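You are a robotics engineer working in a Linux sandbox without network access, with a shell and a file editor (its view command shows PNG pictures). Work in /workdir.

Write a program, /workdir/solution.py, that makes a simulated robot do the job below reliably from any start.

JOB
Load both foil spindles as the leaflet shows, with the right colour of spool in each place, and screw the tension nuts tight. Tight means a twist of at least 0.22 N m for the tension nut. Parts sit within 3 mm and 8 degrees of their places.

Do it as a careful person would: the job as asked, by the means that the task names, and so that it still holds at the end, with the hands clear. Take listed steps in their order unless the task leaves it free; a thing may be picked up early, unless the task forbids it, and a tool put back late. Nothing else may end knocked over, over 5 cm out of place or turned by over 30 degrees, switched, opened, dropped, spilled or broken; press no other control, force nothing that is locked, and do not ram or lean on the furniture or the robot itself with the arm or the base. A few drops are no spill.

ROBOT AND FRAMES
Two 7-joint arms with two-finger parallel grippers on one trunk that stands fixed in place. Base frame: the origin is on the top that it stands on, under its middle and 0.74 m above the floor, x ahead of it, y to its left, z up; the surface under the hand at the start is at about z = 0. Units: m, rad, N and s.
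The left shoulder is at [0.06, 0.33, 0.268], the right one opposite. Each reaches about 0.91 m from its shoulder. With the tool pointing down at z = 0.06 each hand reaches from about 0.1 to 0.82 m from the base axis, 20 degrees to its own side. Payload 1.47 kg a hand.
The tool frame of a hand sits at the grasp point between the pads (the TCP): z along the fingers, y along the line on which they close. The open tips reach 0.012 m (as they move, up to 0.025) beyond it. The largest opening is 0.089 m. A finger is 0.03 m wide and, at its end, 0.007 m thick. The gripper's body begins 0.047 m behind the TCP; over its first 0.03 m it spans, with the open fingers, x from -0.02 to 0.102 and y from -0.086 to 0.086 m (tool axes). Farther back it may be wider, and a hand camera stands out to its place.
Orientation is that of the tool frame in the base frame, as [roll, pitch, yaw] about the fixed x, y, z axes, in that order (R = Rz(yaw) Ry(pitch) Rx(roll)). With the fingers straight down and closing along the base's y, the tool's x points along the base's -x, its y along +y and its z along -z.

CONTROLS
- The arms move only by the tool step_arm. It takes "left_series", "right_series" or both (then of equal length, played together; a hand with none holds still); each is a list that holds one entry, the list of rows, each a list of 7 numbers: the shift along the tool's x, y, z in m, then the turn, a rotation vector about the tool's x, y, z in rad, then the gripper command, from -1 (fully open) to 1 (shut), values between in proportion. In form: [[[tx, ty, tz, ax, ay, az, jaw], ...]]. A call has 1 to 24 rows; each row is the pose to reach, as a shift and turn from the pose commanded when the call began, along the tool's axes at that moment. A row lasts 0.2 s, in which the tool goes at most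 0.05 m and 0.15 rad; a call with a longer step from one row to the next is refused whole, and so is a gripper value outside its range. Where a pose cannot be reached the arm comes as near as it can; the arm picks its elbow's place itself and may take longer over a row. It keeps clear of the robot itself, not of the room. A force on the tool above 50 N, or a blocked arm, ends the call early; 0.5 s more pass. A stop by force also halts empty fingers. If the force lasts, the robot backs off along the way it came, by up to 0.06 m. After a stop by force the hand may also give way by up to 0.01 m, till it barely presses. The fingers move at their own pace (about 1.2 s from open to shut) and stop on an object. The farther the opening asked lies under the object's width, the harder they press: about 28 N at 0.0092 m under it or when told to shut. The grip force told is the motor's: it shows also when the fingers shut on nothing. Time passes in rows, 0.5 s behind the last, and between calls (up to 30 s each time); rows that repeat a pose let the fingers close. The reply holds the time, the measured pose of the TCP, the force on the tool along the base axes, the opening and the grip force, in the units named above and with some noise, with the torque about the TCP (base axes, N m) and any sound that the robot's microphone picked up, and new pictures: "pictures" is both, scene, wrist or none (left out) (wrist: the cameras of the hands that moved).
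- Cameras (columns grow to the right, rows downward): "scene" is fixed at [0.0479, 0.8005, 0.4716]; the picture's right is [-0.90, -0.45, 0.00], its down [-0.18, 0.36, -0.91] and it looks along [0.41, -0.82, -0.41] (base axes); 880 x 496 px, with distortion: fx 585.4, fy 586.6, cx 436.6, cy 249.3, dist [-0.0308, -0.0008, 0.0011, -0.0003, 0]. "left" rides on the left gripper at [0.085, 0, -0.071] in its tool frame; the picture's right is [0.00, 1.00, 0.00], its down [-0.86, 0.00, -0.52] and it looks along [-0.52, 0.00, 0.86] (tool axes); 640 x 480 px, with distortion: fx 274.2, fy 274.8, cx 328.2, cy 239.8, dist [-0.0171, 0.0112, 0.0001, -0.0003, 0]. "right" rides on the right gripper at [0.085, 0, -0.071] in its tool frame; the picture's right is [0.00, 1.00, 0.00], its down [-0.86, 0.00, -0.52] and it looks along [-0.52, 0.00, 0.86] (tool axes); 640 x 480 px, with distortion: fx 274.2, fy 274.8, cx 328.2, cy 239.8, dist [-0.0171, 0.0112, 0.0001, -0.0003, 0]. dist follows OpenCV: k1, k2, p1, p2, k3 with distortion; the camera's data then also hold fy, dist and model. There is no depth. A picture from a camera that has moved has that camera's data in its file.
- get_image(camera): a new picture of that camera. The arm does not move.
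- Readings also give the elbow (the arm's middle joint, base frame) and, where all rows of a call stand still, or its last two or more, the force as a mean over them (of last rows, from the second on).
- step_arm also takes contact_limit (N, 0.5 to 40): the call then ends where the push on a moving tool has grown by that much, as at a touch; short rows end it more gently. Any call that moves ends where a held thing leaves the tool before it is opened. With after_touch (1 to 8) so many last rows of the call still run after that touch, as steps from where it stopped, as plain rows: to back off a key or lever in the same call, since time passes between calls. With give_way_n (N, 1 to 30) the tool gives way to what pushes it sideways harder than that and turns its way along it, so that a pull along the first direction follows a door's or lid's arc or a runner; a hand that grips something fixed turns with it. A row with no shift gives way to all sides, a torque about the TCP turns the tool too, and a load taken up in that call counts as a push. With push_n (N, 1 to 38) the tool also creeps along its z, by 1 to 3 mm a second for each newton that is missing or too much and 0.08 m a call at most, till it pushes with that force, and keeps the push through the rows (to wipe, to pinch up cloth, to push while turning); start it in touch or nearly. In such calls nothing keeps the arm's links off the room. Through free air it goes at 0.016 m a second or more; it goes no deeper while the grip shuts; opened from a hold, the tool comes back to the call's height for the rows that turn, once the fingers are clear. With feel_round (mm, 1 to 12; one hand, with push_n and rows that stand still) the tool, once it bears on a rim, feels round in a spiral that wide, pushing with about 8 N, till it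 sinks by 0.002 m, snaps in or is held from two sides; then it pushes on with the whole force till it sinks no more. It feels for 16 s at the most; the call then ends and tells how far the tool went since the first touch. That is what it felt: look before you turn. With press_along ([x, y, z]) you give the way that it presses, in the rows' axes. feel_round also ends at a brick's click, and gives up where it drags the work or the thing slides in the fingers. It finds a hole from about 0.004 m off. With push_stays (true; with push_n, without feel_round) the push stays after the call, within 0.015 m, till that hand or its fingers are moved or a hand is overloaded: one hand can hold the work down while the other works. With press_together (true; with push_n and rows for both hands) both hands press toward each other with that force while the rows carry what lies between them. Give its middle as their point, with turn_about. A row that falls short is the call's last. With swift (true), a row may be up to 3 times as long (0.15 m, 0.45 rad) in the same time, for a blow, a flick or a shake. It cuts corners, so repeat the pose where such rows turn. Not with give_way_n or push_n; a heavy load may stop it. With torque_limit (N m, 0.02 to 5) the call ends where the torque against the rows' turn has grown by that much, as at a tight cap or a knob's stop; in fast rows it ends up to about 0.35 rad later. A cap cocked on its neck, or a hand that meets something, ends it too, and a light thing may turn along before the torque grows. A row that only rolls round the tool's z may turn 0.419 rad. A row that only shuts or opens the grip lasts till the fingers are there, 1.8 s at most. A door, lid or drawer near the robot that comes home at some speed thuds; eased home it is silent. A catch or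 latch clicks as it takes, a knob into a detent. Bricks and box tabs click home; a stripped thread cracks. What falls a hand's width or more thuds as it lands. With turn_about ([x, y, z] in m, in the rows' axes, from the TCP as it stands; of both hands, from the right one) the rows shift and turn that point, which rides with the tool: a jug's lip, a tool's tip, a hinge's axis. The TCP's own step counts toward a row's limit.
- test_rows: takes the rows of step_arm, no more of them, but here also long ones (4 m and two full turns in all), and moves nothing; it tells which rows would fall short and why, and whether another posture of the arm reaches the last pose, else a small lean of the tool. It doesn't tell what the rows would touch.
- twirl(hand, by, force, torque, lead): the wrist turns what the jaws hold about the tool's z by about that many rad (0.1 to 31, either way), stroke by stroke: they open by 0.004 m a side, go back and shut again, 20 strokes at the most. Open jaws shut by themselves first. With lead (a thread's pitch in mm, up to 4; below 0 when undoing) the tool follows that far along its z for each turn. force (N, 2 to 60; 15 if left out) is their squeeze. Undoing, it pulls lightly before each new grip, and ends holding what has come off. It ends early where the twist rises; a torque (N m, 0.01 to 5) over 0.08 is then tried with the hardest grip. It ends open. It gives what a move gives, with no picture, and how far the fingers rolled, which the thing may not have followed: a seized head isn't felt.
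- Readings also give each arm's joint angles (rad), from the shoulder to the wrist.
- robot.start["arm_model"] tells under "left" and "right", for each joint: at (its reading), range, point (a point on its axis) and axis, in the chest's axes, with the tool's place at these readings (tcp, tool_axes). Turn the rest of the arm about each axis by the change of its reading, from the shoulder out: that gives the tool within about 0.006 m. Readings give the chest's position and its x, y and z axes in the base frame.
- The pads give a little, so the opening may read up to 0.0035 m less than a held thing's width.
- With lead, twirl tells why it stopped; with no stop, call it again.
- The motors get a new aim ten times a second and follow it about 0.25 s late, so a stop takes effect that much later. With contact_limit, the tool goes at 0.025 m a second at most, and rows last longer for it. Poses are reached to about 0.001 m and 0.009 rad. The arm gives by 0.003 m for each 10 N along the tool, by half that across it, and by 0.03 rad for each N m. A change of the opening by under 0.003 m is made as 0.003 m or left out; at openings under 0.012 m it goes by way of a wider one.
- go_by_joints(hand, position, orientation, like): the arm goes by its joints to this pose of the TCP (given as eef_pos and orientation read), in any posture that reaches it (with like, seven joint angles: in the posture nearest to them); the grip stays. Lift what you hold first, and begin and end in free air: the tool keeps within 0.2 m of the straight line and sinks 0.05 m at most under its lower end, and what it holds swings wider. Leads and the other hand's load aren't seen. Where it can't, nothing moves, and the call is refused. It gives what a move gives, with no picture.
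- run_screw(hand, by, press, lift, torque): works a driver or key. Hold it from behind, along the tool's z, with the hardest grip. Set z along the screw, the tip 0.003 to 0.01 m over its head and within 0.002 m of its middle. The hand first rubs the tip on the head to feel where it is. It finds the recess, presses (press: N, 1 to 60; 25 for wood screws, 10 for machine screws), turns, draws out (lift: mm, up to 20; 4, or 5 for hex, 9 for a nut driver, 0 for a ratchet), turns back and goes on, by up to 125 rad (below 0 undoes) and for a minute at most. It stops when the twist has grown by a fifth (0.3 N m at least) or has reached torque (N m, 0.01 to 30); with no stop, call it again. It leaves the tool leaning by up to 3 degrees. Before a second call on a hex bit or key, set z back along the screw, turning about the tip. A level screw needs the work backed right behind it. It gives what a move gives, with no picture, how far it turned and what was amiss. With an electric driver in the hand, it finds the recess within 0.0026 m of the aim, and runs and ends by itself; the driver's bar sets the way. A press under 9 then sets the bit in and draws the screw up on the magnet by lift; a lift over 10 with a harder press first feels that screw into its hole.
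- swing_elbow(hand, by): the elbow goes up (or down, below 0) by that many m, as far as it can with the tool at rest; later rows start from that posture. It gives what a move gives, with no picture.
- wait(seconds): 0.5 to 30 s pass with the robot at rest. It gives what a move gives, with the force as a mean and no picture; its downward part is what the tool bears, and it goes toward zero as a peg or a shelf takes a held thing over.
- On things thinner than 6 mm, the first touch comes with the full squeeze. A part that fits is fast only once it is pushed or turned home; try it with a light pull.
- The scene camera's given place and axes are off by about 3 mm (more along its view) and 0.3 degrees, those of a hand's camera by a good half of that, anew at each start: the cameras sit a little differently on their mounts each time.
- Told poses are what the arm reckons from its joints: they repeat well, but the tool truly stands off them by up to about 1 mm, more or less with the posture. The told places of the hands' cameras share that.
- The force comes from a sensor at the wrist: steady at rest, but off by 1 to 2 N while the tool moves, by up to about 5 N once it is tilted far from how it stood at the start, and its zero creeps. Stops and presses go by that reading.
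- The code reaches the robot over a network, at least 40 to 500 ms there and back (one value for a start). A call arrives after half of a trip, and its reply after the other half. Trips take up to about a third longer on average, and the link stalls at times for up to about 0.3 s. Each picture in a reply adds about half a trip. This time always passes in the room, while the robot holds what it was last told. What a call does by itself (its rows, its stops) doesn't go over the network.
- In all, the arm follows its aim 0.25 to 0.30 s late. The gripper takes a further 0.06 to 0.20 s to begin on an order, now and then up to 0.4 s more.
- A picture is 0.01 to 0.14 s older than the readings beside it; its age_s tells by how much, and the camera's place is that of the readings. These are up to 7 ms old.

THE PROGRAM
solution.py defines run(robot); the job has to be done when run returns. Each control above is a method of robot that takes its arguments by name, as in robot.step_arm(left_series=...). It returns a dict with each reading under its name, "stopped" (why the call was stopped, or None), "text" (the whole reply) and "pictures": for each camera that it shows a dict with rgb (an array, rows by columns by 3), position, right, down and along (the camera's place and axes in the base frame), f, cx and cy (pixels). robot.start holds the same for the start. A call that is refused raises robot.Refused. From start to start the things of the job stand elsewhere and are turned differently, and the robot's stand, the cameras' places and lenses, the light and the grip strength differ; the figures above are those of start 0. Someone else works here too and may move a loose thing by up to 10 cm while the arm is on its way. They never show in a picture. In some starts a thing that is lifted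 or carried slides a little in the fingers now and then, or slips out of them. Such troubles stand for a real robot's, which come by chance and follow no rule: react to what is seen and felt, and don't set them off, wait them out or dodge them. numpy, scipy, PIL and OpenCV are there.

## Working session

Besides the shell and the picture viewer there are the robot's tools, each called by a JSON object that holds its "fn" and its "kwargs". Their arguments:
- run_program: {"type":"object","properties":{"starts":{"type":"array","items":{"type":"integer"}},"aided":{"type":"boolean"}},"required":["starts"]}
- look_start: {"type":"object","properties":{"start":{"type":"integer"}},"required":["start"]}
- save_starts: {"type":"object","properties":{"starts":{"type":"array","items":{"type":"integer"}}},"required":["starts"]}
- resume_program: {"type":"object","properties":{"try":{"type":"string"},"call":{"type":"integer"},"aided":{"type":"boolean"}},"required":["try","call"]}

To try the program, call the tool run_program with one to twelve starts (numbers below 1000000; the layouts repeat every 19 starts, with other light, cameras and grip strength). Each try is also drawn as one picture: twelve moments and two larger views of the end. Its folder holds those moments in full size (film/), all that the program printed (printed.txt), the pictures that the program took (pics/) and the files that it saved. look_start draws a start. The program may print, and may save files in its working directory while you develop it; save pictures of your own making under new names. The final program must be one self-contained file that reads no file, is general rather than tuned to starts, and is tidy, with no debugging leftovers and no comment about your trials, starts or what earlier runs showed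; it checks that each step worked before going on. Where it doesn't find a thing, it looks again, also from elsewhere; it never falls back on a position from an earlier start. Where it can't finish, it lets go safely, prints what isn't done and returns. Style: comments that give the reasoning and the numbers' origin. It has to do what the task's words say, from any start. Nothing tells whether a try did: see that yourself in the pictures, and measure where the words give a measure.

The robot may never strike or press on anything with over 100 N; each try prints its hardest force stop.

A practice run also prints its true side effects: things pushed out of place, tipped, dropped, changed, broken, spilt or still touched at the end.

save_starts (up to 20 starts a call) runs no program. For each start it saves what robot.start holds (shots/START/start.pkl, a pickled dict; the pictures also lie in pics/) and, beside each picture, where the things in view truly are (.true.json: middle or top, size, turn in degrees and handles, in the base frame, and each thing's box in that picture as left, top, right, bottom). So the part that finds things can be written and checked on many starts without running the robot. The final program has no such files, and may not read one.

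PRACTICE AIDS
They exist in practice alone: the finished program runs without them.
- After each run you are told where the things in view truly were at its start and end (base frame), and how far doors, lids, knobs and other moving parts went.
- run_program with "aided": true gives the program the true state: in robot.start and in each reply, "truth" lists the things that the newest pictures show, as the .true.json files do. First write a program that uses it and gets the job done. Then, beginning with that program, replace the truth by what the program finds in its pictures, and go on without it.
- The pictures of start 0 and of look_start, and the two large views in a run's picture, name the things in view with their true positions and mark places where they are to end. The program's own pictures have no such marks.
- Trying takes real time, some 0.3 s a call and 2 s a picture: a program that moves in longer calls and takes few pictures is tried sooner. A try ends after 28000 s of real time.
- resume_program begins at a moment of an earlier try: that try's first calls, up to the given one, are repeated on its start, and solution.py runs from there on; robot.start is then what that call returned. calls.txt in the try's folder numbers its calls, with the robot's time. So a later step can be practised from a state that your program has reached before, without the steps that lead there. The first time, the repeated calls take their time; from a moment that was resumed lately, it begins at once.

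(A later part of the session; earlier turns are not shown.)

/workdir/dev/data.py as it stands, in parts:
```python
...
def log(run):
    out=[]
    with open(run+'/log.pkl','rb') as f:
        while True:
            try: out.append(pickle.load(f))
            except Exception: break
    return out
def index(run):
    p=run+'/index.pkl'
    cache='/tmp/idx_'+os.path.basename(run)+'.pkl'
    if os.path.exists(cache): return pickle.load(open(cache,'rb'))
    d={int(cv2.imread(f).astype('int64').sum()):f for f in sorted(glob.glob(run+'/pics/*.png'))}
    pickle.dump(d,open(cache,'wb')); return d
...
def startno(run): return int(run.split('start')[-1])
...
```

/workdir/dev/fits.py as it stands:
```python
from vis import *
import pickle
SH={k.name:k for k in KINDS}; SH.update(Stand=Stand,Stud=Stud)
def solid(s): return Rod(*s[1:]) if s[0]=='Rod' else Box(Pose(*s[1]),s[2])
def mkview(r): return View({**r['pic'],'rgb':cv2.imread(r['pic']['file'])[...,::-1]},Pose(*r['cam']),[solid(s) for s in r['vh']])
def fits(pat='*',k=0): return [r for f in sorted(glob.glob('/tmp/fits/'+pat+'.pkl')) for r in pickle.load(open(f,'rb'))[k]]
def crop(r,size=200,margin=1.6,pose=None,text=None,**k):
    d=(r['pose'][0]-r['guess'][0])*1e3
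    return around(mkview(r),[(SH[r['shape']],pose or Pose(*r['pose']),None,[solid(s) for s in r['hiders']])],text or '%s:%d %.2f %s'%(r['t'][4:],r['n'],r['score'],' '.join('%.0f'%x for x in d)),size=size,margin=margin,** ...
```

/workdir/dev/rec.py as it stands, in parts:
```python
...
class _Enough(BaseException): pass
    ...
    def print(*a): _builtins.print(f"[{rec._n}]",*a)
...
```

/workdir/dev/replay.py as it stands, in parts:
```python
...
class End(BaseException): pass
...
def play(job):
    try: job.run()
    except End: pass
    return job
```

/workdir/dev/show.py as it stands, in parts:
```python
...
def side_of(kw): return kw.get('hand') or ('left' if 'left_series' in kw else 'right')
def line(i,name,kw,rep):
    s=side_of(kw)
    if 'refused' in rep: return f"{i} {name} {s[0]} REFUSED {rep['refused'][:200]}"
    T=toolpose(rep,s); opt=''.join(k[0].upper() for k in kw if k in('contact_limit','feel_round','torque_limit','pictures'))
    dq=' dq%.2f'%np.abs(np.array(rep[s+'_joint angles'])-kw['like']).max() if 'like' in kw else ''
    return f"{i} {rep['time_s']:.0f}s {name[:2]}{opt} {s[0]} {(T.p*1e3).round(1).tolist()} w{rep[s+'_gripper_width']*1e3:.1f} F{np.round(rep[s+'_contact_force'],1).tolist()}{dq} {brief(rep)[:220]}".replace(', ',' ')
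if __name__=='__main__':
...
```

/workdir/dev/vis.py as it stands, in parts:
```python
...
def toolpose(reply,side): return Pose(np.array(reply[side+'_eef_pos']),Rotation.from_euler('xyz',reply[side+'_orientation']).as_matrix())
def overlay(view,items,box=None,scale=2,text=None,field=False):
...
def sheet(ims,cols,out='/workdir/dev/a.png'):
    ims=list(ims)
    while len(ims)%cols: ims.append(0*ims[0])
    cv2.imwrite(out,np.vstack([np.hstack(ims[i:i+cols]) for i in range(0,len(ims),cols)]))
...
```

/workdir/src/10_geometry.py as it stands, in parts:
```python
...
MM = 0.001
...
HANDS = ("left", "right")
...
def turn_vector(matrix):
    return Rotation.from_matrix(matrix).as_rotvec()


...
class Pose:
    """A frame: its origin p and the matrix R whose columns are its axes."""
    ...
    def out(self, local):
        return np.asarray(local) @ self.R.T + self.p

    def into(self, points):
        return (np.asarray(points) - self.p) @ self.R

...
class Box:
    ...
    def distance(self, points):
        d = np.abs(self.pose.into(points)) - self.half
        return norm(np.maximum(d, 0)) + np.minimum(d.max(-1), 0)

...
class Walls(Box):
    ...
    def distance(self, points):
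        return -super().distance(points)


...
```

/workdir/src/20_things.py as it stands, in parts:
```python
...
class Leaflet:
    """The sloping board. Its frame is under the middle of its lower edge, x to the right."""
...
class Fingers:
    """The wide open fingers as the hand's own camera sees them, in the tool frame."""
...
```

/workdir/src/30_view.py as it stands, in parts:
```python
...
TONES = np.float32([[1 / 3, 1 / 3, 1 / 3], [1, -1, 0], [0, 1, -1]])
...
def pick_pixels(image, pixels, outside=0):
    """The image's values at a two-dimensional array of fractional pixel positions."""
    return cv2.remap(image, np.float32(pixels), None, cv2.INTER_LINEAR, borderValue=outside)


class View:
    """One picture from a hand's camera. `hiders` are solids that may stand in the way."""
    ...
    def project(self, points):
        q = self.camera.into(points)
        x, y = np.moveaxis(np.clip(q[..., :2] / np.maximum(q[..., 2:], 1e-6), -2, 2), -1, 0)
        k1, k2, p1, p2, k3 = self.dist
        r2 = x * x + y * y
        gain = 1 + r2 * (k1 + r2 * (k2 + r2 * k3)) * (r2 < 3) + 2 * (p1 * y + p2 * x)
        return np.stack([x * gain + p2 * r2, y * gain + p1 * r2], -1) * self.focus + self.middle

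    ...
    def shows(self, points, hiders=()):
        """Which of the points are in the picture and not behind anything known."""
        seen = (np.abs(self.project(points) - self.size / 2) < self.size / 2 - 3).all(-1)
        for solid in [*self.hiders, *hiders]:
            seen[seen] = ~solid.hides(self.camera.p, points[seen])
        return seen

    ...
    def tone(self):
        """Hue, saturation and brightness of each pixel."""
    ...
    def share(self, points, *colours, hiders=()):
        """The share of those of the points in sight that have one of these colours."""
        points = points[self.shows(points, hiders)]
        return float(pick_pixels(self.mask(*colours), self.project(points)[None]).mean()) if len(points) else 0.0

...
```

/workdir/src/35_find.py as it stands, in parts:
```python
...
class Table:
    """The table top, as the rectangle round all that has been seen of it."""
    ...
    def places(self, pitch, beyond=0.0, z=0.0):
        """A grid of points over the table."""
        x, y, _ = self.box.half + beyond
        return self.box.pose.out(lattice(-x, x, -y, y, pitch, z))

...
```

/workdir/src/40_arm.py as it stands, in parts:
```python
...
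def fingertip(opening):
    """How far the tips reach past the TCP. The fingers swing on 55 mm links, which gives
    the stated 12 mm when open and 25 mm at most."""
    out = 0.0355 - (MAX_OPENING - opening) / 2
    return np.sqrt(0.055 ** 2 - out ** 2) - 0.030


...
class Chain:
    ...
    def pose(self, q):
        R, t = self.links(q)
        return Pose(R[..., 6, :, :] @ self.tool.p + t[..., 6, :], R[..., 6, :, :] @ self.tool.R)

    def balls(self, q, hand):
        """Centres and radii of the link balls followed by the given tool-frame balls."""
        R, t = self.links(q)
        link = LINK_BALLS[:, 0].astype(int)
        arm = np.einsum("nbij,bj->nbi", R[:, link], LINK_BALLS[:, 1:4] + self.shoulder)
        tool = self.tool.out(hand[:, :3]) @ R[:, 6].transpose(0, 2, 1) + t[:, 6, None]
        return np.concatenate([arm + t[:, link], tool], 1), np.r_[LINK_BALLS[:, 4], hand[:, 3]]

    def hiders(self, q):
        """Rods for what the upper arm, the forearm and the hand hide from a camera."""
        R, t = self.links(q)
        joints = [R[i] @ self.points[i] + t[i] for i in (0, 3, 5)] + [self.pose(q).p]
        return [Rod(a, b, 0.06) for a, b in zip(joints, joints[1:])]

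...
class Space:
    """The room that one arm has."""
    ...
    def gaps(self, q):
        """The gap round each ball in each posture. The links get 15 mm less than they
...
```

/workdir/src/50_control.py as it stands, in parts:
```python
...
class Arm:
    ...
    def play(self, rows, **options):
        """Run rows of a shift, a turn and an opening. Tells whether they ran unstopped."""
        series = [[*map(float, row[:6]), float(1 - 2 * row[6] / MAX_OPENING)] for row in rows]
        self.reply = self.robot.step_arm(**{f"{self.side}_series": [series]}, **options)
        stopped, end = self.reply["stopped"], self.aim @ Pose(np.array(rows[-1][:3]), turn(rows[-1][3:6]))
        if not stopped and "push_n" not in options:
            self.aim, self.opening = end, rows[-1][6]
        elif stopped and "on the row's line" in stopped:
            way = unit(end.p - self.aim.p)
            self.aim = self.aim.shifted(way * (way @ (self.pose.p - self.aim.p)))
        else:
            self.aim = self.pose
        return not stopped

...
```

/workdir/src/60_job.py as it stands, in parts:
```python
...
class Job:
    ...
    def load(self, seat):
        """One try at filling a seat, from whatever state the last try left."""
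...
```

View /workdir/dev/a.png

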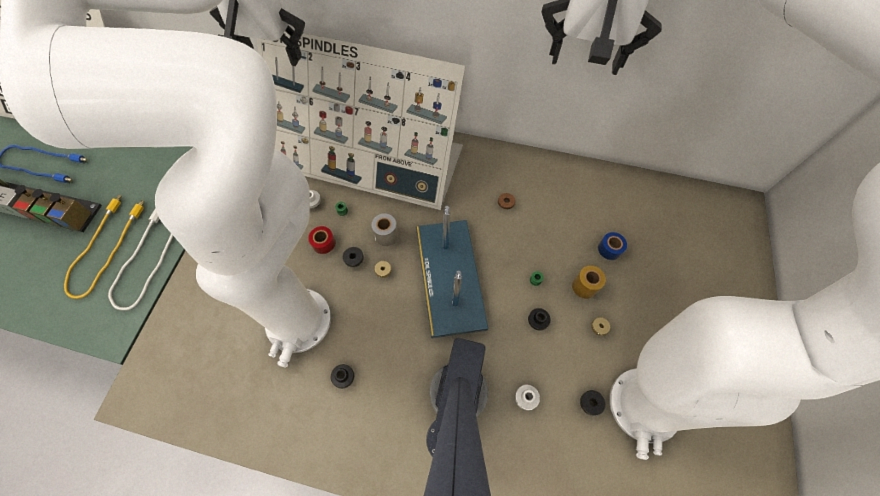

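```bash
cd /workdir/dev && cat > t.py <<'E'
from fits import *
from data import log
L=log('/workdir/runs/015_start85')
for r in fits('015_85'):
    if r['n'] in (24,35): print(r['who'],r['shape'],round(r['score'],2),((r['pose'][0]-r['guess'][0])*1e3).round(1),np.degrees(turn_vector(r['pose'][1]@r['guess'][1].T)).round(1),r['pose'][0].round(4))
for i in range(26,35):
    rep=L[i][2]; T=toolpose(rep,'right'); print(i,np.round(rep['right_orientation'],3),rep['right_moment'],(T.into([0.4150,0.0325,0.169])*1e3).round(1), np.round(L[i][1]['right_series'][0][-1],4))
for t in ('77','93'):
  B=fits('015_'+t,1); (p,R),h=B[9]['box']; T=Table(); T.box=Box(Pose(p,R),h); pts=T.places(0.02).reshape(-1,3); out={'left':[],'right':[]}
  for b in B:
    v=mkview(b); k=v.shows(pts); tone=cv2.transform(np.log(cv2.GaussianBlur(v.rgb,(0,0),0.8)+4),TONES)
    if k.sum()<10: continue
    tb=np.median(pick_pixels(tone,v.project(pts[k])[None])[0],0); body=np.median(tone[-30:-5,220:-220].reshape(-1,3),0)
    out['left' if 'left' in b['pic']['file'] else 'right'].append([*tb,*body,*(tb-body),v.share(pts,'table')])
  for s,o in out.items(): print(t,s,len(o)); print(np.percentile(o,[0,50,100],axis=0).round(2))
b=[b for b in fits('015_77',1) if b['n'] in(277,288)]
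sheet([cv2.imread(x['pic']['file']) for x in b],2)
E
rm -f a.png; python3 t.py
```

```text
look brake disc 0.55 [ 0.  -0.1  0. ] [0. 0. 0.] [0.4143 0.001  0.189 ]
look brake disc 0.64 [ 0.1 -0.5 -1.5] [-2.7  0.   0. ] [0.4144 0.0006 0.1876]
look brake disc 0.62 [ 0.1 -1.  -2.7] [-8.9  0.   0. ] [0.4144 0.0001 0.1863]
measure_stand Stand 0.76 [ 0.7 -1.   0. ] [ 0.   0.  -0.1] [0.4687 0.0006 0.    ]
find_tip Stud 0.53 [-0.7  0.6  0. ] [0. 0. 0.] [0.4141 0.0299 0.169 ]
measure_stand Stand 0.65 [-0.2  0.4  0. ] [ 0.   0.  -0.2] [0.4685 0.001  0.    ]
seated brake disc 0.77 [-0.8  1.6 -0.1] [0. 0. 0.] [0.414  0.0315 0.0209]
26 [-3.139 -0.576  1.569] [0.17, -0.13, -0.09] [-14.7   0.5  32.8] [-0.002   0.0004  0.0023 -0.      0.      0.      1.    ]
27 [ 3.14  -0.581  1.571] [0.24, -0.14, -0.1] [ 44.2   0.7 -58. ] [-0.0632  0.      0.0973 -0.      0.     -0.      1.    ]
28 [ 3.138 -0.581  1.572] [0.24, -0.12, -0.08] [ 44.1   1.3 -57.1] [-0.001  -0.0006 -0.0007 -0.      0.     -0.      1.    ]
29 [ 3.138 -0.583  1.571] [0.42, -0.19, -0.12] [ 45.1   1.4 -58. ] [-0.02    0.      0.0309 -0.      0.     -0.      1.    ]
30 [ 3.135 -0.567  1.574] [0.51, -0.27, -0.09] [ 51.4   2.1 -67.5] [ 0.  0.  0. -0.  0. -0.  1.]
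31 [ 3.129 -0.567  1.579] [0.22, -0.15, -0.09] [ 52.5   2.3 -69.9] [-0.0134 -0.0001  0.021   0.      0.      0.      1.    ]
32 [ 3.129 -0.569  1.58 ] [0.24, -0.15, -0.09] [ 52.6   2.3 -69.7] [-0.     -0.0002 -0.      0.      0.      0.      1.    ]
33 [ 3.129 -0.567  1.58 ] [0.16, -0.15, -0.09] [ 64.1   2.2 -88.6] [-0.012  -0.0002  0.0188  0.      0.      0.      1.    ]
34 [ 3.129 -0.567  1.58 ] [0.16, -0.14, -0.08] [ 64.1   2.3 -88.6] [ 0.      0.      0.      0.      0.      0.     -0.2584]
77 left 49
[[ 4.67  0.04  0.11  4.62  0.02  0.05 -0.36 -0.01 -0.04  0.  ]
 [ 4.89  0.08  0.19  5.06  0.03  0.07 -0.18  0.05  0.12  0.72]
 [ 5.15  0.09  0.21  5.28  0.08  0.2   0.46  0.06  0.16  0.99]]
77 right 24
[[ 4.7   0.09  0.16  5.    0.    0.   -0.73  0.04  0.11  0.13]
 [ 4.96  0.09  0.18  5.45  0.04  0.04 -0.5   0.06  0.14  0.78]
 [ 5.07  0.1   0.19  5.56  0.05  0.06 -0.19  0.1   0.17  0.96]]
93 left 1
[[ 4.84  0.06  0.14  4.92  0.03  0.05 -0.08  0.03  0.09  0.65]
 [ 4.84  0.06  0.14  4.92  0.03  0.05 -0.08  0.03  0.09  0.65]
 [ 4.84  0.06  0.14  4.92  0.03  0.05 -0.08  0.03  0.09  0.65]]
93 right 21
[[ 4.83  0.08  0.13  4.6  -0.09 -0.04 -0.59 -0.01 -0.03  0.  ]
 [ 4.91  0.08  0.15  4.84  0.08  0.13  0.03  0.01  0.02  0.01]
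 [ 5.03  0.09  0.16  5.5   0.09  0.17  0.3   0.16  0.17  0.99]]
```

View /workdir/dev/a.png

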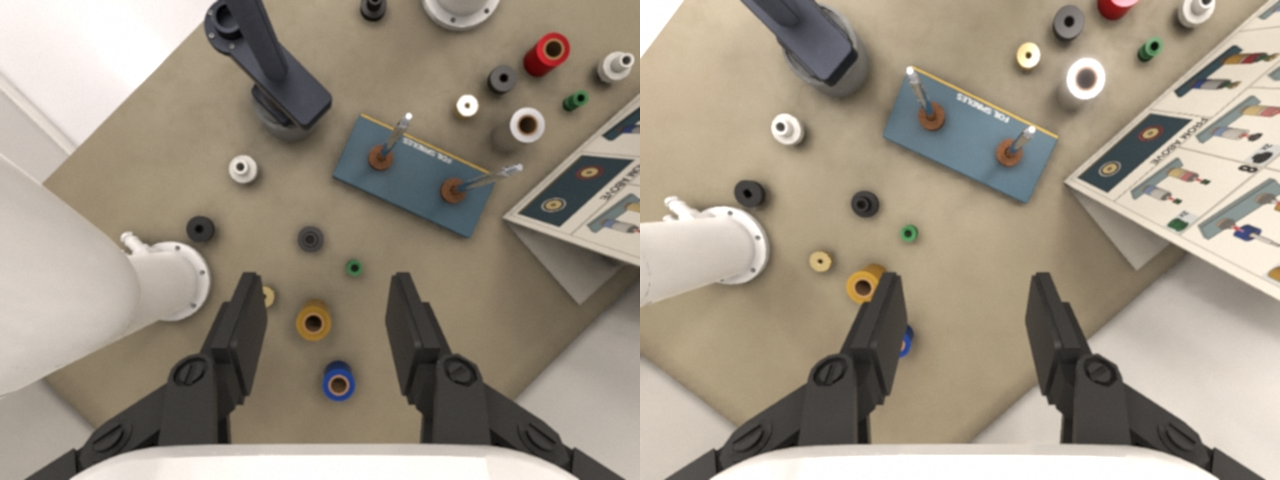

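```bash
cd /workdir/dev && cat data.py | head -40; cat > t30.py <<'E'
from fits import *
from data import *
ROOMS=pickle.load(open('rooms.pkl','rb')); RM={n%19:d for n,d in ROOMS.items()}
allv=[]
for run in sorted(glob.glob('/workdir/runs/01[0-5]_*')):
    if '013_' in run: continue
    d=RM[startno(run)%19]; T=Table(); T.box=Box(Pose(*d['table'][:2]),d['table'][2]); pts=T.places(0.02,-0.03).reshape(-1,3); leaf=[Leaflet.solid(Pose(*d['fix'][1]))]
    L=log(run); idx=index(run)
    for side in HANDS:
        o=[]
        for i,(n,kw,rep) in enumerate(L):
            p=(rep.get('pictures') or {}).get(side)
            if not p or side+'_eef_pos' not in rep: continue
            tool=toolpose(rep,side); w=rep[side+'_gripper_width']
            v=View({**p,'rgb':cv2.imread(idx[p['sum']])[...,::-1]},None,Fingers.hiders(tool,w)); k=v.shows(pts,leaf)
            if k.sum()<100: continue
            tone=cv2.transform(np.log(cv2.GaussianBlur(v.rgb,(0,0),0.8)+4),TONES)
            tb=np.median(pick_pixels(tone,v.project(pts[k])[None])[0],0)
            f=np.array([(15*MM,s*(w/2+y*MM),fingertip(w)-z*MM) for s in(-1,1) for y in np.arange(3,7,.5) for z in np.arange(8,40,.5)])
            fg=np.median(pick_pixels(tone,v.project(tool.out(f))[None])[0],0)
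            o.append([*(tb-fg),*tb]); allv.append([*(tb-fg),i==0])
        if o and np.abs(np.array(o)[:,1:3]-[.06,.16]).max()>.06: print(run[-11:],side,len(o),np.min(o,0).round(2),np.max(o,0).round(2))
allv=np.array(allv); print(len(allv)); print(np.percentile(allv,[0,1,10,50,90,99,100],axis=0).round(3)); print(np.percentile(allv[allv[:,3]>0],[0,10,50,90,100],axis=0).round(3))
E
python3 t30.py
```

```text
import pickle, glob, os, json, cv2, numpy as np
def log(run):
    out=[]
    with open(run+'/log.pkl','rb') as f:
        while True:
            try: out.append(pickle.load(f))
            except Exception: break
    return out
def index(run):
    p=run+'/index.pkl'
    cache='/tmp/idx_'+os.path.basename(run)+'.pkl'
    if os.path.exists(cache): return pickle.load(open(cache,'rb'))
    d={int(cv2.imread(f).astype('int64').sum()):f for f in sorted(glob.glob(run+'/pics/*.png'))}
    pickle.dump(d,open(cache,'wb')); return d
def shots(run,cams=('left','right')):
    """(call number, camera, picture dict, reply, file)"""
    idx=index(run); out=[]
    for n,(name,kw,r) in enumerate(log(run)):
        for c,p in (r.get('pictures') or {}).items():
            if c in cams and p['sum'] in idx: out.append((n,c,p,r,idx[p['sum']]))
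    return out
def pic(s):
    p=dict(s[2]); p['rgb']=cv2.imread(s[4])[...,::-1].copy(); return p
def startno(run): return int(run.split('start')[-1])
SURVEYS=sorted(glob.glob('/workdir/runs/01[012]_start*'),key=startno)
def truths():
    cache='/workdir/dev/truths.pkl'
    if os.path.exists(cache): return pickle.load(open(cache,'rb'))
    T={}
    for run in SURVEYS:
        L=T.setdefault(startno(run)%19,[])
        for name,kw,r in log(run):
            for t in r.get('truth') or []:
                if not any(u['name']==t['name'] and np.hypot(*np.subtract(u['centre'],t['centre'])[:2])<0.02 for u in L): L.append(t)
    for f in glob.glob('/workdir/shots/*/pics/*.true.json'):
        L=T[int(f.split('/')[3])%19]
        for t in json.load(open(f))['things']:
            if not any(u['name']==t['name'] and np.hypot(*np.subtract(u['centre'],t['centre'])[:2])<0.02 for u in L): L.append(t)
    pickle.dump(T,open(cache,'wb')); return T
010_start20 left 2 [0.86 0.05 0.1  4.9  0.01 0.09] [1.17 0.05 0.12 4.99 0.02 0.11]
010_start20 right 3 [0.93 0.04 0.1  4.8  0.06 0.11] [1.15 0.04 0.13 4.86 0.07 0.13]
010_start22 left 3 [0.95 0.03 0.09 4.67 0.09 0.15] [1.25 0.05 0.12 4.91 0.11 0.18]
010_start22 right 3 [1.   0.03 0.1  4.72 0.07 0.14] [1.18 0.05 0.13 4.86 0.08 0.16]
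010_start29 left 3 [0.92 0.03 0.09 4.86 0.06 0.12] [1.28 0.05 0.13 5.04 0.07 0.15]
010_start29 right 3 [0.99 0.02 0.06 4.76 0.07 0.13] [1.27 0.04 0.12 4.93 0.08 0.16]
010_start33 left 3 [0.98 0.03 0.1  4.78 0.13 0.17] [1.29 0.04 0.12 5.02 0.14 0.2 ]
010_start33 right 3 [1.01 0.03 0.1  4.8  0.1  0.17] [1.15 0.04 0.12 4.88 0.11 0.19]
011_start21 left 3 [0.9  0.04 0.1  4.7  0.05 0.15] [1.33 0.06 0.13 4.97 0.06 0.17]
011_start21 right 3 [0.91 0.02 0.08 4.73 0.12 0.2 ] [1.13 0.03 0.11 5.05 0.14 0.23]
011_start23 left 3 [0.95 0.03 0.07 4.88 0.05 0.14] [1.27 0.06 0.13 5.11 0.06 0.18]
011_start23 right 3 [1.03 0.04 0.09 4.86 0.03 0.15] [1.15 0.04 0.12 5.01 0.04 0.19]
011_start24 left 3 [1.04 0.03 0.08 4.8  0.06 0.13] [1.25 0.05 0.13 5.07 0.06 0.15]
011_start24 right 3 [1.05 0.04 0.09 4.53 0.05 0.14] [1.19 0.04 0.12 4.66 0.06 0.18]
011_start25 left 3 [0.95 0.04 0.07 4.79 0.06 0.18] [1.29 0.06 0.14 4.95 0.06 0.21]
011_start25 right 3 [1.02 0.03 0.09 4.76 0.1  0.21] [1.17 0.04 0.12 4.85 0.11 0.24]
011_start26 left 3 [0.91 0.03 0.08 4.97 0.08 0.15] [1.25 0.06 0.13 5.3  0.09 0.18]
011_start26 right 3 [0.98 0.03 0.09 4.9  0.07 0.14] [1.14 0.04 0.12 5.   0.07 0.17]
011_start27 left 3 [0.9  0.04 0.09 4.82 0.06 0.21] [1.3  0.05 0.14 4.93 0.07 0.22]
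011_start27 right 3 [0.89 0.03 0.09 4.81 0.1  0.22] [1.12 0.04 0.12 4.99 0.11 0.26]
011_start28 right 3 [ 1.15  0.04  0.09  4.85 -0.01  0.04] [ 1.47  0.06  0.14  4.94 -0.    0.07]
011_start31 left 3 [0.91 0.03 0.09 4.7  0.06 0.13] [1.34 0.06 0.14 4.97 0.07 0.16]
011_start31 right 3 [1.   0.03 0.09 4.9  0.07 0.14] [1.17 0.04 0.12 5.13 0.07 0.17]
011_start32 left 3 [0.87 0.03 0.09 4.83 0.08 0.16] [1.2  0.05 0.13 5.   0.08 0.18]
011_start32 right 3 [0.95 0.03 0.1  4.82 0.   0.11] [1.12 0.04 0.13 5.08 0.   0.14]
011_start34 left 3 [0.87 0.04 0.08 4.53 0.06 0.12] [1.3  0.05 0.13 4.8  0.07 0.15]
011_start34 right 3 [0.94 0.03 0.09 4.92 0.08 0.14] [1.14 0.04 0.13 5.05 0.08 0.17]
011_start37 left 3 [1.03 0.04 0.1  4.93 0.01 0.1 ] [1.28 0.05 0.12 5.11 0.01 0.11]
011_start37 right 3 [1.08 0.03 0.1  4.94 0.07 0.14] [1.16 0.04 0.12 5.02 0.08 0.17]
011_start38 left 3 [0.95 0.04 0.09 4.77 0.1  0.22] [1.09 0.04 0.11 4.91 0.1  0.23]
011_start38 right 3 [0.84 0.01 0.1  4.75 0.08 0.17] [1.12 0.04 0.12 4.88 0.09 0.18]
012_start30 left 3 [0.88 0.04 0.08 4.82 0.06 0.11] [1.36 0.05 0.14 5.05 0.07 0.14]
012_start30 right 3 [1.12 0.03 0.09 4.79 0.09 0.16] [1.23 0.04 0.11 4.88 0.1  0.19]
012_start35 left 3 [0.9  0.02 0.07 4.85 0.1  0.17] [1.32 0.05 0.13 5.19 0.11 0.21]
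012_start35 right 3 [1.05 0.02 0.09 4.96 0.1  0.17] [1.19 0.04 0.13 5.07 0.11 0.2 ]
012_start36 left 3 [0.96 0.02 0.07 4.85 0.1  0.18] [1.22 0.06 0.13 5.04 0.11 0.22]
012_start36 right 3 [0.96 0.03 0.09 4.95 0.09 0.19] [1.13 0.04 0.13 5.16 0.1  0.23]
012_start39 left 3 [0.74 0.03 0.08 4.74 0.06 0.11] [1.19 0.06 0.14 4.99 0.07 0.15]
012_start39 right 3 [1.   0.03 0.09 4.82 0.06 0.11] [1.12 0.05 0.12 4.94 0.08 0.15]
012_start41 left 3 [0.91 0.03 0.09 4.67 0.05 0.1 ] [1.24 0.05 0.12 4.99 0.06 0.12]
012_start41 right 3 [0.99 0.04 0.09 4.85 0.03 0.09] [1.07 0.04 0.13 4.98 0.04 0.12]
012_start43 left 3 [0.86 0.   0.08 4.74 0.13 0.2 ] [1.17 0.04 0.14 4.89 0.14 0.22]
012_start43 right 3 [0.88 0.02 0.1  4.61 0.11 0.18] [1.1  0.04 0.13 4.81 0.13 0.2 ]
012_start44 left 3 [1.09 0.04 0.09 4.89 0.   0.11] [1.28 0.07 0.14 4.99 0.01 0.12]
012_start44 right 3 [0.97 0.03 0.09 4.78 0.07 0.16] [1.18 0.04 0.12 4.91 0.08 0.18]
012_start48 left 3 [0.96 0.03 0.07 4.61 0.02 0.14] [1.36 0.06 0.14 5.19 0.02 0.17]
012_start48 right 3 [0.96 0.03 0.07 4.9  0.02 0.11] [1.28 0.05 0.12 5.06 0.03 0.14]
012_start49 left 3 [0.94 0.04 0.09 4.84 0.04 0.15] [1.26 0.05 0.13 4.92 0.04 0.17]
012_start54 left 3 [1.06 0.04 0.09 4.76 0.02 0.15] [1.28 0.06 0.13 4.92 0.03 0.17]
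012_start54 right 3 [0.97 0.04 0.1  4.9  0.01 0.14] [1.11 0.05 0.13 5.04 0.02 0.17]
014_start57 right 10 [0.79 0.03 0.1  4.67 0.03 0.12] [1.12 0.05 0.13 4.98 0.04 0.14]
014_start61 left 2 [1.16 0.04 0.08 5.   0.07 0.17] [1.3  0.05 0.12 5.   0.08 0.19]
014_start66 right 10 [0.9  0.03 0.1  4.86 0.09 0.19] [1.07 0.04 0.12 5.05 0.1  0.22]
015_start76 left 27 [0.91 0.03 0.08 4.75 0.05 0.18] [1.21 0.05 0.13 5.06 0.06 0.21]
015_start76 right 16 [0.87 0.04 0.09 4.7  0.06 0.2 ] [1.06 0.05 0.15 4.97 0.07 0.23]
015_start77 left 54 [ 0.82 -0.04 -0.12  4.67  0.06  0.12] [1.85 0.05 0.15 5.11 0.09 0.21]
015_start77 right 28 [0.75 0.03 0.09 4.66 0.09 0.16] [1.18 0.05 0.14 5.06 0.1  0.2 ]
015_start78 left 19 [ 0.83 -0.03 -0.06  4.72  0.12  0.16] [1.69 0.05 0.14 5.12 0.14 0.21]
015_start78 right 70 [0.85 0.02 0.06 4.72 0.07 0.12] [1.26 0.05 0.14 5.17 0.08 0.18]
015_start85 left 41 [ 0.66 -0.02 -0.04  4.77  0.11  0.12] [1.68 0.05 0.15 5.13 0.12 0.17]
015_start85 right 52 [ 0.81 -0.02 -0.05  4.81  0.07  0.1 ] [1.69 0.05 0.14 5.34 0.09 0.15]
015_start86 left 3 [1.02 0.02 0.08 4.72 0.08 0.2 ] [1.34 0.06 0.14 4.76 0.08 0.21]
015_start86 right 32 [ 0.53 -0.05 -0.14  4.57  0.01  0.08] [1.69 0.05 0.13 5.02 0.06 0.21]
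015_start93 right 36 [ 0.85 -0.03 -0.05  4.81  0.07  0.12] [1.74 0.05 0.16 5.03 0.09 0.17]
587
[[ 0.529 -0.054 -0.144  0.   ]
 [ 0.751 -0.03  -0.068  0.   ]
 [ 0.882  0.022  0.071  0.   ]
 [ 1.022  0.039  0.112  0.   ]
 [ 1.303  0.049  0.132  1.   ]
 [ 1.692  0.057  0.146  1.   ]
 [ 1.854  0.066  0.16   1.   ]]
[[0.841 0.024 0.069 1.   ]
 [0.906 0.032 0.094 1.   ]
 [1.034 0.04  0.114 1.   ]
 [1.194 0.048 0.128 1.   ]
 [1.345 0.054 0.137 1.   ]]
```

```bash
cd /workdir/dev && cat > lowers.py <<'E'
"""One line for each threading that met a stop."""
from fits import *
from data import log
from show import side_of
import sys
for pat in sys.argv[1:]:
  R=fits(pat); Ls={}; clean=0
  for k,r in enumerate(R):
    if r['who']!='find_tip': continue
    L=Ls.setdefault(r['t'],None) or Ls.update({r['t']:log('/workdir/runs/'+r['t'].replace('/','_start'))}) or Ls[r['t']]
    looks=[x for x in R if x['t']==r['t'] and x['n']==r['n'] and x['who']=='look']; n=r['n']; s=side_of(L[n][1]); T0=toolpose(L[n][2],s)
    if not looks: continue
    kind=SH[looks[0]['shape']]; dz=looks[0]['pose'][0][2]-T0.p[2]-kind.height/2; out=[]; F0=None; stop=False
    for i in range(n+1,len(L)):
        name,kw,rep=L[i]
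        if name!='step_arm' or 'refused' in rep or 'pictures' in kw or kw[s+'_series'][0][-1][6]<0.99: break
        T=toolpose(rep,s); F=np.array(rep[s+'_contact_force'])
        if 'contact_limit' not in kw and not out: F0,p0=F,T.p; continue
        stop|=bool(rep['stopped']) and 'contact_limit' in L[i+2][1].keys()|L[i+1][1].keys()
        out.append('%s%s%.0f(%.1f %.1f)[%.0f %.0f %.0f]'%('C' if 'contact_limit' in kw else 'F' if 'feel_round' in kw else 's','!' if rep['stopped'] and 'passed' in rep['stopped'] else '',(T.p[2]+dz)*1e3,*(T.p-p0)[:2]*1e3,*(F-F0)))
    if stop: print(r['t'][4:],n,kind.name,'lean %.0f'%np.degrees(np.arcsin(T0.R[2,0])),'tip %.2f'%r['score'],' '.join('%.2f'%x['score'] for x in looks),' '.join(out).replace('-0 ','0 ').replace('-0]','0]')[:330])
    else: clean+=1
  print('clean',clean)
E
python3 lowers.py 015_7[78] 015_8? 015_93;  python3 lowers.py 015_76 | head -4
```

```text
77 59 brake disc lean 33 tip 0.56 0.62 0.66 0.65 C79(0.8 0.1)[0 0 0] s79(0.8 0.0)[0 0 0] C68(1.2 -0.1)[0 0 0] s68(1.2 -0.5)[0 1 1] C67(1.6 -0.6)[-1 0 0] F23(2.1 -2.1)[0 -1 1] C30(1.8 -2.2)[0 0 -1]
77 98 brake disc lean -43 tip 0.43 0.27 0.63 0.63 C167(-0.3 -0.1)[0 0 0] s168(-0.3 -0.2)[0 0 0] C148(-0.5 1.1)[-1 1 -1] s148(-0.5 1.0)[-1 3 0] C141(-0.5 1.9)[-1 3 -2] s141(-0.5 1.9)[-1 3 -1] C141(-0.5 2.0)[0 1 0] F131(-1.3 4.2)[0 0 0] C130(-1.4 4.4)[0 0 0] F85(-1.2 4.5)[0 0 0] C17(-1.5 4.5)[0 2 6]
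78 91 end cone lean 33 tip 0.51 0.51 0.53 0.52 C68(0.5 0.1)[-1 -1 0] s68(0.1 -0.3)[0 -1 0] C68(0.3 -0.2)[-1 -1 1] F66(-0.1 -2.6)[6 7 2] C66(-0.1 -2.6)[1 1 1] F26(0.3 -2.0)[0 0 1] C30(0.5 -2.2)[0 0 0]
78 111 end cone lean 33 tip 0.48 0.53 0.53 0.54 C67(0.5 -0.2)[0 -1 0] s68(0.5 0.1)[0 -1 0] C68(0.5 0.1)[0 0 1] F26(0.1 -0.9)[-1 0 1] C29(-0.1 -1.0)[0 0 0]
clean 14
85 24 brake disc lean 33 tip 0.53 0.55 0.64 0.62 C67(-0.2 0.4)[0 -1 -1] s68(-0.7 0.0)[1 2 0] C66(-0.8 -0.2)[0 1 0] F55(-1.2 -1.6)[0 0 -2] C!52(-1.0 -1.2)[0 1 -1] s52(-1.0 -1.2)[0 2 -1] C30(-0.6 -1.0)[0 0 0]
85 58 brake disc lean 33 tip 0.56 0.58 0.66 0.63 C66(-0.2 0.0)[-1 0 0] s66(-0.2 0.0)[-1 0 0] C66(-0.4 -0.2)[-1 0 1] F23(0.1 -1.7)[0 0 1] C30(-0.2 -1.8)[0 0 0]
85 76 end cone lean 33 tip 0.59 0.51 0.52 0.52 C66(0.4 0.6)[0 0 0] s67(0.7 -0.1)[0 0 0] C65(0.3 -0.4)[0 0 0] F26(0.9 2.1)[0 0 1] C29(0.5 1.9)[0 0 0]
clean 14
93 62 brake disc lean 33 tip 0.40 0.65 0.70 0.71 C66(0.3 0.0)[0 0 1] s66(0.3 -0.1)[0 0 -1] C66(0.4 -0.1)[0 0 0] F23(0.3 0.2)[1 1 -1] C24(0.0 -0.1)[-1 0 2]
93 80 brake disc lean 33 tip 0.36 0.61 0.67 0.68 C68(0.3 0.0)[0 -1 1] s68(0.1 -0.7)[0 1 0] C67(0.5 -0.3)[0 0 0] F22(0.2 -0.3)[0 0 0] C22(0.1 -0.3)[1 0 0]
93 98 end cone lean 33 tip 0.43 0.52 0.52 0.52 C67(0.5 -0.1)[1 1 1] s67(0.4 -0.1)[0 1 0] C66(0.6 0.1)[0 0 1] F26(0.4 0.2)[0 0 1] C30(0.8 0.4)[0 0 0]
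93 116 end cone lean 33 tip 0.45 0.51 0.53 0.53 C68(0.1 0.1)[0 0 0] s68(0.1 -0.4)[0 2 0] C67(0.7 -0.6)[2 1 0] F26(1.6 -1.1)[0 0 1] C30(1.6 -1.0)[0 0 0]
clean 0
76 22 brake disc lean 33 tip 0.46 0.54 0.62 0.63 C67(-0.9 -0.7)[0 1 0] s67(-0.7 -0.8)[1 1 0] C67(-0.9 -0.6)[-1 0 0] F23(-2.0 -0.6)[1 1 0] C30(-1.9 -0.2)[0 2 -2]
76 42 brake disc lean 33 tip 0.47 0.58 0.66 0.67 C67(-0.4 0.0)[-1 0 1] s67(-0.3 -0.1)[-1 0 0] C67(-0.4 0.0)[-1 0 1] F22(-0.4 -0.4)[0 0 2] C29(-0.1 -0.1)[0 0 0]
76 63 end cone lean 33 tip 0.54 0.51 0.51 0.51 C68(-0.2 0.3)[-1 0 1] s68(-0.8 0.0)[0 0 0] C67(-0.4 0.5)[0 0 0] F26(-0.6 1.0)[-1 0 2] C31(-0.4 1.2)[0 0 0]
76 83 end cone lean 33 tip 0.55 0.53 0.53 0.53 C66(0.0 0.0)[-1 1 0] s67(-0.5 0.4)[2 -2 1] C65(-0.6 0.5)[-1 1 -1] F60(-1.2 -0.1)[0 1 -1] C57(-1.0 -0.2)[2 -1 -7] s60(-0.3 -0.3)[-1 4 -6] C61(0.0 -0.5)[-2 4 -4] F!58(0.0 -0.9)[0 1 -1] C!53(0.4 -1.0)[0 0 0] s53(0.4 -1.0)[0 0 0] C48(0.2 -0.8)[0 0 1] s48(0.2 -0.7)[0 0 1] C48(0.2 -1.1)[0 0 1] F48(-0.2 -0.4)[-1 -1 2]
```

```bash
cd /workdir/dev && cat > t31.py <<'E'
from fits import *
from data import log
from show import side_of
R=fits(); Ls={}
for k,r in enumerate(R):
    if r['who']!='find_tip': continue
    L=Ls.setdefault(r['t'],None) or Ls.update({r['t']:log('/workdir/runs/'+r['t'].replace('/','_start'))}) or Ls[r['t']]
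    looks=[x for x in R if x['t']==r['t'] and x['n']==r['n'] and x['who']=='look']; n=r['n']; s=side_of(L[n][1]); T0=toolpose(L[n][2],s)
    kind=SH[looks[0]['shape']]; dz=looks[0]['pose'][0][2]-T0.p[2]-kind.height/2
    if 'contact_limit' not in L[n+3][1]: continue
    rep=L[n+3][2]; T=toolpose(rep,s); r0=L[n+2][2]
    if T.p[2]<0.125: print(r['t'][4:],n,kind.name[:8],'lean %.0f'%np.degrees(np.arcsin(T0.R[2,0])),'tcp %.1f bottom %.1f'%(T.p[2]*1e3,(T.p[2]+dz)*1e3),(T.into(r['pose'][0])*1e3).round(1),(rep['stopped'] or '')[8:18],len(L[n+3][1][s+'_series'][0]),'M',(np.subtract(rep[s+'_moment'],r0[s+'_moment'])@T.R).round(2),(np.subtract(L[n+5][2][s+'_moment'],r0[s+'_moment'])@T.R).round(2))
E
python3 t31.py; python3 show.py 006/2 1 120 | grep -i "stC\|stF" | cut -c1-130 | head -20
```

```text
76 22 brake di lean 33 tcp 96.5 bottom 66.9 [ 41.4  -0.  -59.6] in row 24  24 M [ 0.01  0.08 -0.01] [-0.01  0.08  0.  ]
76 42 brake di lean 33 tcp 96.9 bottom 66.7 [ 41.3  -0.3 -59.1] in row 24  24 M [0.04 0.   0.  ] [ 0.02 -0.01  0.  ]
76 63 end cone lean 33 tcp 97.6 bottom 68.2 [ 40.9  -0.2 -58.6] in row 24  24 M [0.06 0.03 0.02] [-0.    0.02 -0.  ]
76 83 end cone lean 33 tcp 95.8 bottom 66.0 [ 42.4   0.2 -59.7] in row 24  24 M [ 0.01  0.09 -0.01] [ 0.08  0.34 -0.01]
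76 103 end cone lean 33 tcp 95.5 bottom 65.7 [ 42.9   0.1 -59.7] in row 24  24 M [0.1  0.2  0.04] [0.07 0.18 0.08]
76 117 end cone lean 33 tcp 96.4 bottom 66.6 [ 42.    0.2 -59.3] in row 24  24 M [-0.04  0.04 -0.02] [-0.06  0.13 -0.03]
76 126 end cone lean 33 tcp 96.8 bottom 67.0 [ 41.6   0.8 -59.1] in row 24  24 M [-0.    0.07  0.01] [0.06 0.16 0.03]
76 138 end cone lean 33 tcp 95.9 bottom 66.1 [ 42.7  -0.2 -59.4] in row 24  24 M [ 0.01  0.08 -0.  ] [0.08 0.18 0.04]
76 150 end cone lean 33 tcp 96.0 bottom 66.2 [ 42.2   0.6 -59.6] in row 24  24 M [0.   0.07 0.03] [0.03 0.06 0.03]
76 165 end cone lean 33 tcp 90.9 bottom 61.1 [ 45.3  -0.1 -63.7] in row 24  24 M [-0.19  0.65 -0.14] [ 0.01  0.21 -0.  ]
76 177 end cone lean 33 tcp 96.2 bottom 66.4 [ 42.1   1.  -59.5] in row 24  24 M [-0.1   0.15 -0.03] [0.06 0.44 0.07]
76 189 end cone lean 33 tcp 96.1 bottom 66.3 [ 42.2  -0.2 -59.5] in row 24  24 M [0.02 0.07 0.02] [-0.06  0.12 -0.03]
76 199 end cone lean 33 tcp 96.0 bottom 66.2 [ 42.7   0.3 -59.3] in row 24  24 M [ 0.05  0.16 -0.  ] [0.06 0.07 0.02]
76 209 end cone lean 33 tcp 96.0 bottom 66.2 [ 42.3   0.1 -59.5] in row 24  24 M [-0.02  0.09 -0.03] [0.06 0.13 0.  ]
77 59 brake di lean 33 tcp 109.3 bottom 79.3 [ 34.1  -0.5 -49. ] in row 22  24 M [0. 0. 0.] [-0.06  0.02  0.  ]
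78 48 brake di lean 46 tcp 87.3 bottom 58.1 [ 64.1   0.2 -51.3]  24 M [-0.01 -0.02 -0.01] [-0.04 -0.02 -0.01]
78 71 brake di lean 46 tcp 87.7 bottom 58.0 [ 63.7   0.1 -51.2]  24 M [-0.01  0.03 -0.01] [-0.01  0.06 -0.  ]
78 91 end cone lean 33 tcp 97.4 bottom 67.8 [ 41.   -0.5 -58.7] in row 24  24 M [-0.1   0.01 -0.02] [-0.09  0.04 -0.01]
78 111 end cone lean 33 tcp 97.0 bottom 67.5 [ 41.8  -0.3 -58.8] in row 24  24 M [-0.05  0.03  0.  ] [-0.02 -0.05  0.  ]
78 128 gold spo lean 33 tcp 103.9 bottom 54.9 [ 45.5  -0.4 -48.1]  24 M [-0.04 -0.04 -0.  ] [-0.08  0.03  0.01]
78 143 blue spo lean 33 tcp 85.5 bottom 56.2 [ 53.7   0.4 -64.6]  24 M [ 0.05  0.06 -0.01] [ 0.04  0.1  -0.01]
78 171 double c lean 33 tcp 115.5 bottom 74.1 [ 30.8   0.1 -43.8]  21 M [-0.07 -0.04 -0.02] [-0.09 -0.04 -0.  ]
78 185 double c lean 33 tcp 100.0 bottom 58.3 [ 39.2  -0.6 -56.8]  24 M [-0.03 -0.05  0.01] [-0.03 -0.08  0.  ]
85 24 brake di lean 33 tcp 96.3 bottom 66.7 [ 42.   -0.2 -59.4] in row 24  24 M [-0.01  0.07  0.  ] [-0.07  0.25 -0.01]
85 58 brake di lean 33 tcp 96.2 bottom 66.3 [ 41.8   0.5 -59.6] in row 24  24 M [-0.02  0.13  0.01] [0.02 0.14 0.02]
85 76 end cone lean 33 tcp 96.5 bottom 66.4 [ 42.    0.6 -59.2] in row 24  24 M [ 0.01  0.02 -0.01] [-0.    0.04 -0.  ]
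85 98 end cone lean -43 tcp 84.1 bottom 54.9 [-62.6   0.1 -57.7]  24 M [ 0.   -0.07 -0.02] [-0.01  0.01  0.  ]
85 114 gold spo lean 33 tcp 105.5 bottom 57.2 [ 43.4   0.9 -47.5]  24 M [ 0.01 -0.02 -0.  ] [ 0.02  0.   -0.  ]
85 130 blue spo lean 33 tcp 86.4 bottom 56.9 [ 53.3  -0.3 -63.9]  24 M [-0.02  0.04 -0.  ] [ 0.01  0.05 -0.  ]
85 186 double c lean 58 tcp 97.2 bottom 58.3 [ 67.3   0.3 -27.7]  24 M [-0.01 -0.03  0.01] [-0.02 -0.05 -0.  ]
85 213 silver s lean 33 tcp 124.5 bottom 75.7 [ 33.7   0.1 -31.2]  20 M [0.04 0.02 0.  ] [ 0.02  0.01 -0.  ]
86 50 brake di lean 46 tcp 87.6 bottom 58.0 [ 64.    0.4 -50.9]  24 M [0.   0.01 0.01] [ 0.03 -0.03  0.01]
93 62 brake di lean 33 tcp 95.8 bottom 66.0 [ 42.7  -0.  -59.6] in row 24  24 M [ 0.02  0.07 -0.01] [-0.08  0.2  -0.04]
93 80 brake di lean 33 tcp 97.8 bottom 67.7 [ 40.9   0.6 -58.4] in row 24  24 M [-0.01  0.07 -0.02] [0.01 0.11 0.02]
93 98 end cone lean 33 tcp 95.7 bottom 66.5 [ 42.3  -0.1 -59.9] in row 24  24 M [-0.01  0.04 -0.02] [-0.01  0.01  0.01]
93 116 end cone lean 33 tcp 97.4 bottom 68.0 [ 41.1   0.4 -58.7] in row 24  24 M [-0.03  0.02  0.  ] [-0.01 -0.01  0.02]Traceback (most recent call last):
  File "/workdir/dev/show.py", line 15, in <module>
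    L=log(glob.glob('/workdir/runs/'+sys.argv[1].replace('/','_start'))[0])
  File "/workdir/dev/data.py", line 4, in log
    with open(run+'/log.pkl','rb') as f:
         ~~~~^^^^^^^^^^^^^^^^^^^^^
FileNotFoundError: [Errno 2] No such file or directory: '/workdir/runs/006_start2/log.pkl'
```

```bash
cd /workdir/dev && python3 show.py 015/78 58 71 | cut -c1-230; python3 show.py 015/93 126 141 | cut -c1-130; cat > t32.py <<'E'
from replay import *
import io,contextlib
for t in sys.argv[1:]:
    m,rob=load(t); old=m.Space.route; out=[]
    def route(s,a,b,rng):
        w=old(s,a,b,rng)
        if w is None:
            g=s.gaps(np.array([a,b])); C,r=s.chain.balls(np.array([a,b]),s.hand)
            out.append((t,rob.n,a.round(2),b.round(2),s.chain.pose(a).p.round(2),s.chain.pose(b).p.round(2),(g.min(1)*1e3).round(),g.argmin(1),g.shape[1],[(int(np.argmin(d)),round(min(d)-r[k],3)) for i,k in enumerate(g.argmin(1)) for d in [[x.distance(C[i,k]) for x in s.trunk+s.solids]]]))
            if len(out)>1: raise End()
        return w
    m.Space.route=route
    with contextlib.redirect_stdout(io.StringIO()): play(m.Job(rob))
    for o in out: print(*o)
E
python3 t32.py 015/86 & python3 t32.py 015/93; wait; cat > t.py <<'E'
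from fits import *
ims=[]
for b in fits('015_85',1):
    if b['n'] in (233,240,244,296):
        ims.append(overlay(mkview(b),[(SH[k],Pose(*p),'%s %.0f'%(k[:5],e)) for k,p,e in b['loose']],scale=1,text=str(b['n'])))
sheet(ims,2)
E
rm -f a.png; python3 t.py
```

```text
58 114s stP l [118.3 -158.0 89.2] w56.0 F[-0.1 0.2 0.0] 
59 115s st l [118.4 -158.0 89.3] w56.0 F[-0.1 0.1 0.0] 
60 118s stCP l [118.8 -158.0 29.7] w56.0 F[-0.3 0.4 -0.1] 
61 120s st l [118.8 -157.9 29.7] w38.1 F[-0.3 0.4 -0.1] 
62 121s st l [118.3 -157.5 89.2] w38.1 F[-0.2 0.4 -0.4] 
63 go_by_joints l REFUSED it found no way there; nothing moved
64 go_by_joints l REFUSED it found no way there; nothing moved
65 go_by_joints l REFUSED it found no way there; nothing moved
66 124s go l [222.7 -155.9 103.8] w38.1 F[0.1 0.1 -0.3] dq0.05 
67 go_by_joints l REFUSED it found no way there; nothing moved
68 go_by_joints l REFUSED it found no way there; nothing moved
69 125s go l [327.8 -131.1 150.9] w38.1 F[0.8 -1.0 1.9] dq0.03 
70 126s go l [415.4 -76.3 213.9] w38.1 F[-0.5 0.3 -0.3] dq0.15 
71 127s stP l [415.0 -76.7 213.8] w38.1 F[-0.4 0.4 -0.3] 
126 326s go r [298.8 -132.9 290.4] w59.9 F[-0.8 -0.9 0.6] dq0.03 
127 329s go r [259.6 -369.6 100.9] w59.9 F[-1.3 -0.7 1.9] dq0.01 
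128 330s stP r [259.9 -369.4 101.1] w59.9 F[-1.2 -0.6 2.0] 
129 332s st r [258.9 -369.3 101.0] w59.9 F[-1.2 -0.5 2.1] 
130 336s stCP r [258.5 -370.0 41.5] w59.9 F[-1.3 -0.7 1.9] 
131 338s st r [258.5 -369.8 41.6] w41.4 F[-1.3 -0.7 2.2] 
132 339s st r [258.2 -370.0 101.3] w41.4 F[-1.2 -0.5 1.6] 
133 341s go r [357.8 -239.5 157.3] w41.4 F[-0.8 -0.7 1.0] dq0.03 
134 344s go r [173.0 124.6 90.0] w40.7 F[-1.2 -1.8 0.4] dq0.04 
135 345s stP r [172.9 124.5 89.9] w40.7 F[-1.0 -1.8 0.5] 
136 347s st r [172.9 124.5 89.9] w40.7 F[-1.0 -1.6 0.6] 
137 351s stC r [173.0 124.3 30.8] w40.7 F[-1.0 -1.4 1.4] stopped in row 13 (right hand): contact
138 352s st r [172.9 124.3 30.7] w59.6 F[-1.3 -1.5 0.7] 
139 354s st r [172.8 124.4 90.3] w59.6 F[-0.5 -1.3 0.7] 
140 356s go r [467.4 -233.9 299.2] w59.6 F[-0.2 -0.6 0.0] dq0.13 
141 359s go r [204.7 -555.4 480.2] w59.6 F[-0.4 -0.4 0.5] dq0.04 
015/93 141 [-0.19 -0.8  -0.    1.8   0.    2.14  0.  ] [ 2.66  0.48 -0.12  2.8   2.24 -0.88  0.09] [0.21 0.36 0.51] [0.13 0.14 0.09] [ 3. 14.] [26 46] 72 [(6, np.float64(0.003)), (1, np.float64(0.027))]
015/93 141 [-0.19 -0.8  -0.    1.8   0.    2.14  0.  ] [ 2.66  0.48 -0.12  2.8   2.24 -0.88  0.09] [0.21 0.36 0.51] [0.13 0.14 0.09] [ 3. 14.] [26 46] 72 [(6, np.float64(0.003)), (1, np.float64(0.027))]
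015/86 126 [ 1.11 -0.97 -0.11  2.49  0.12  1.5  -1.05] [ 0.81  0.35  0.64  2.25  0.91  0.74 -2.19] [ 0.16 -0.12  0.34] [0.   0.15 0.09] [23.  9.] [ 2 58] 73 [(6, np.float64(0.038)), (5, np.float64(0.019))]
015/86 126 [ 1.11 -0.97 -0.11  2.49  0.12  1.5  -1.05] [ 1.25  0.29  0.26  2.25  1.09  0.8  -2.25] [ 0.16 -0.12  0.34] [-0.03  0.15  0.09] [23.  8.] [ 2 12] 73 [(6, np.float64(0.038)), (5, np.float64(0.045))]
```

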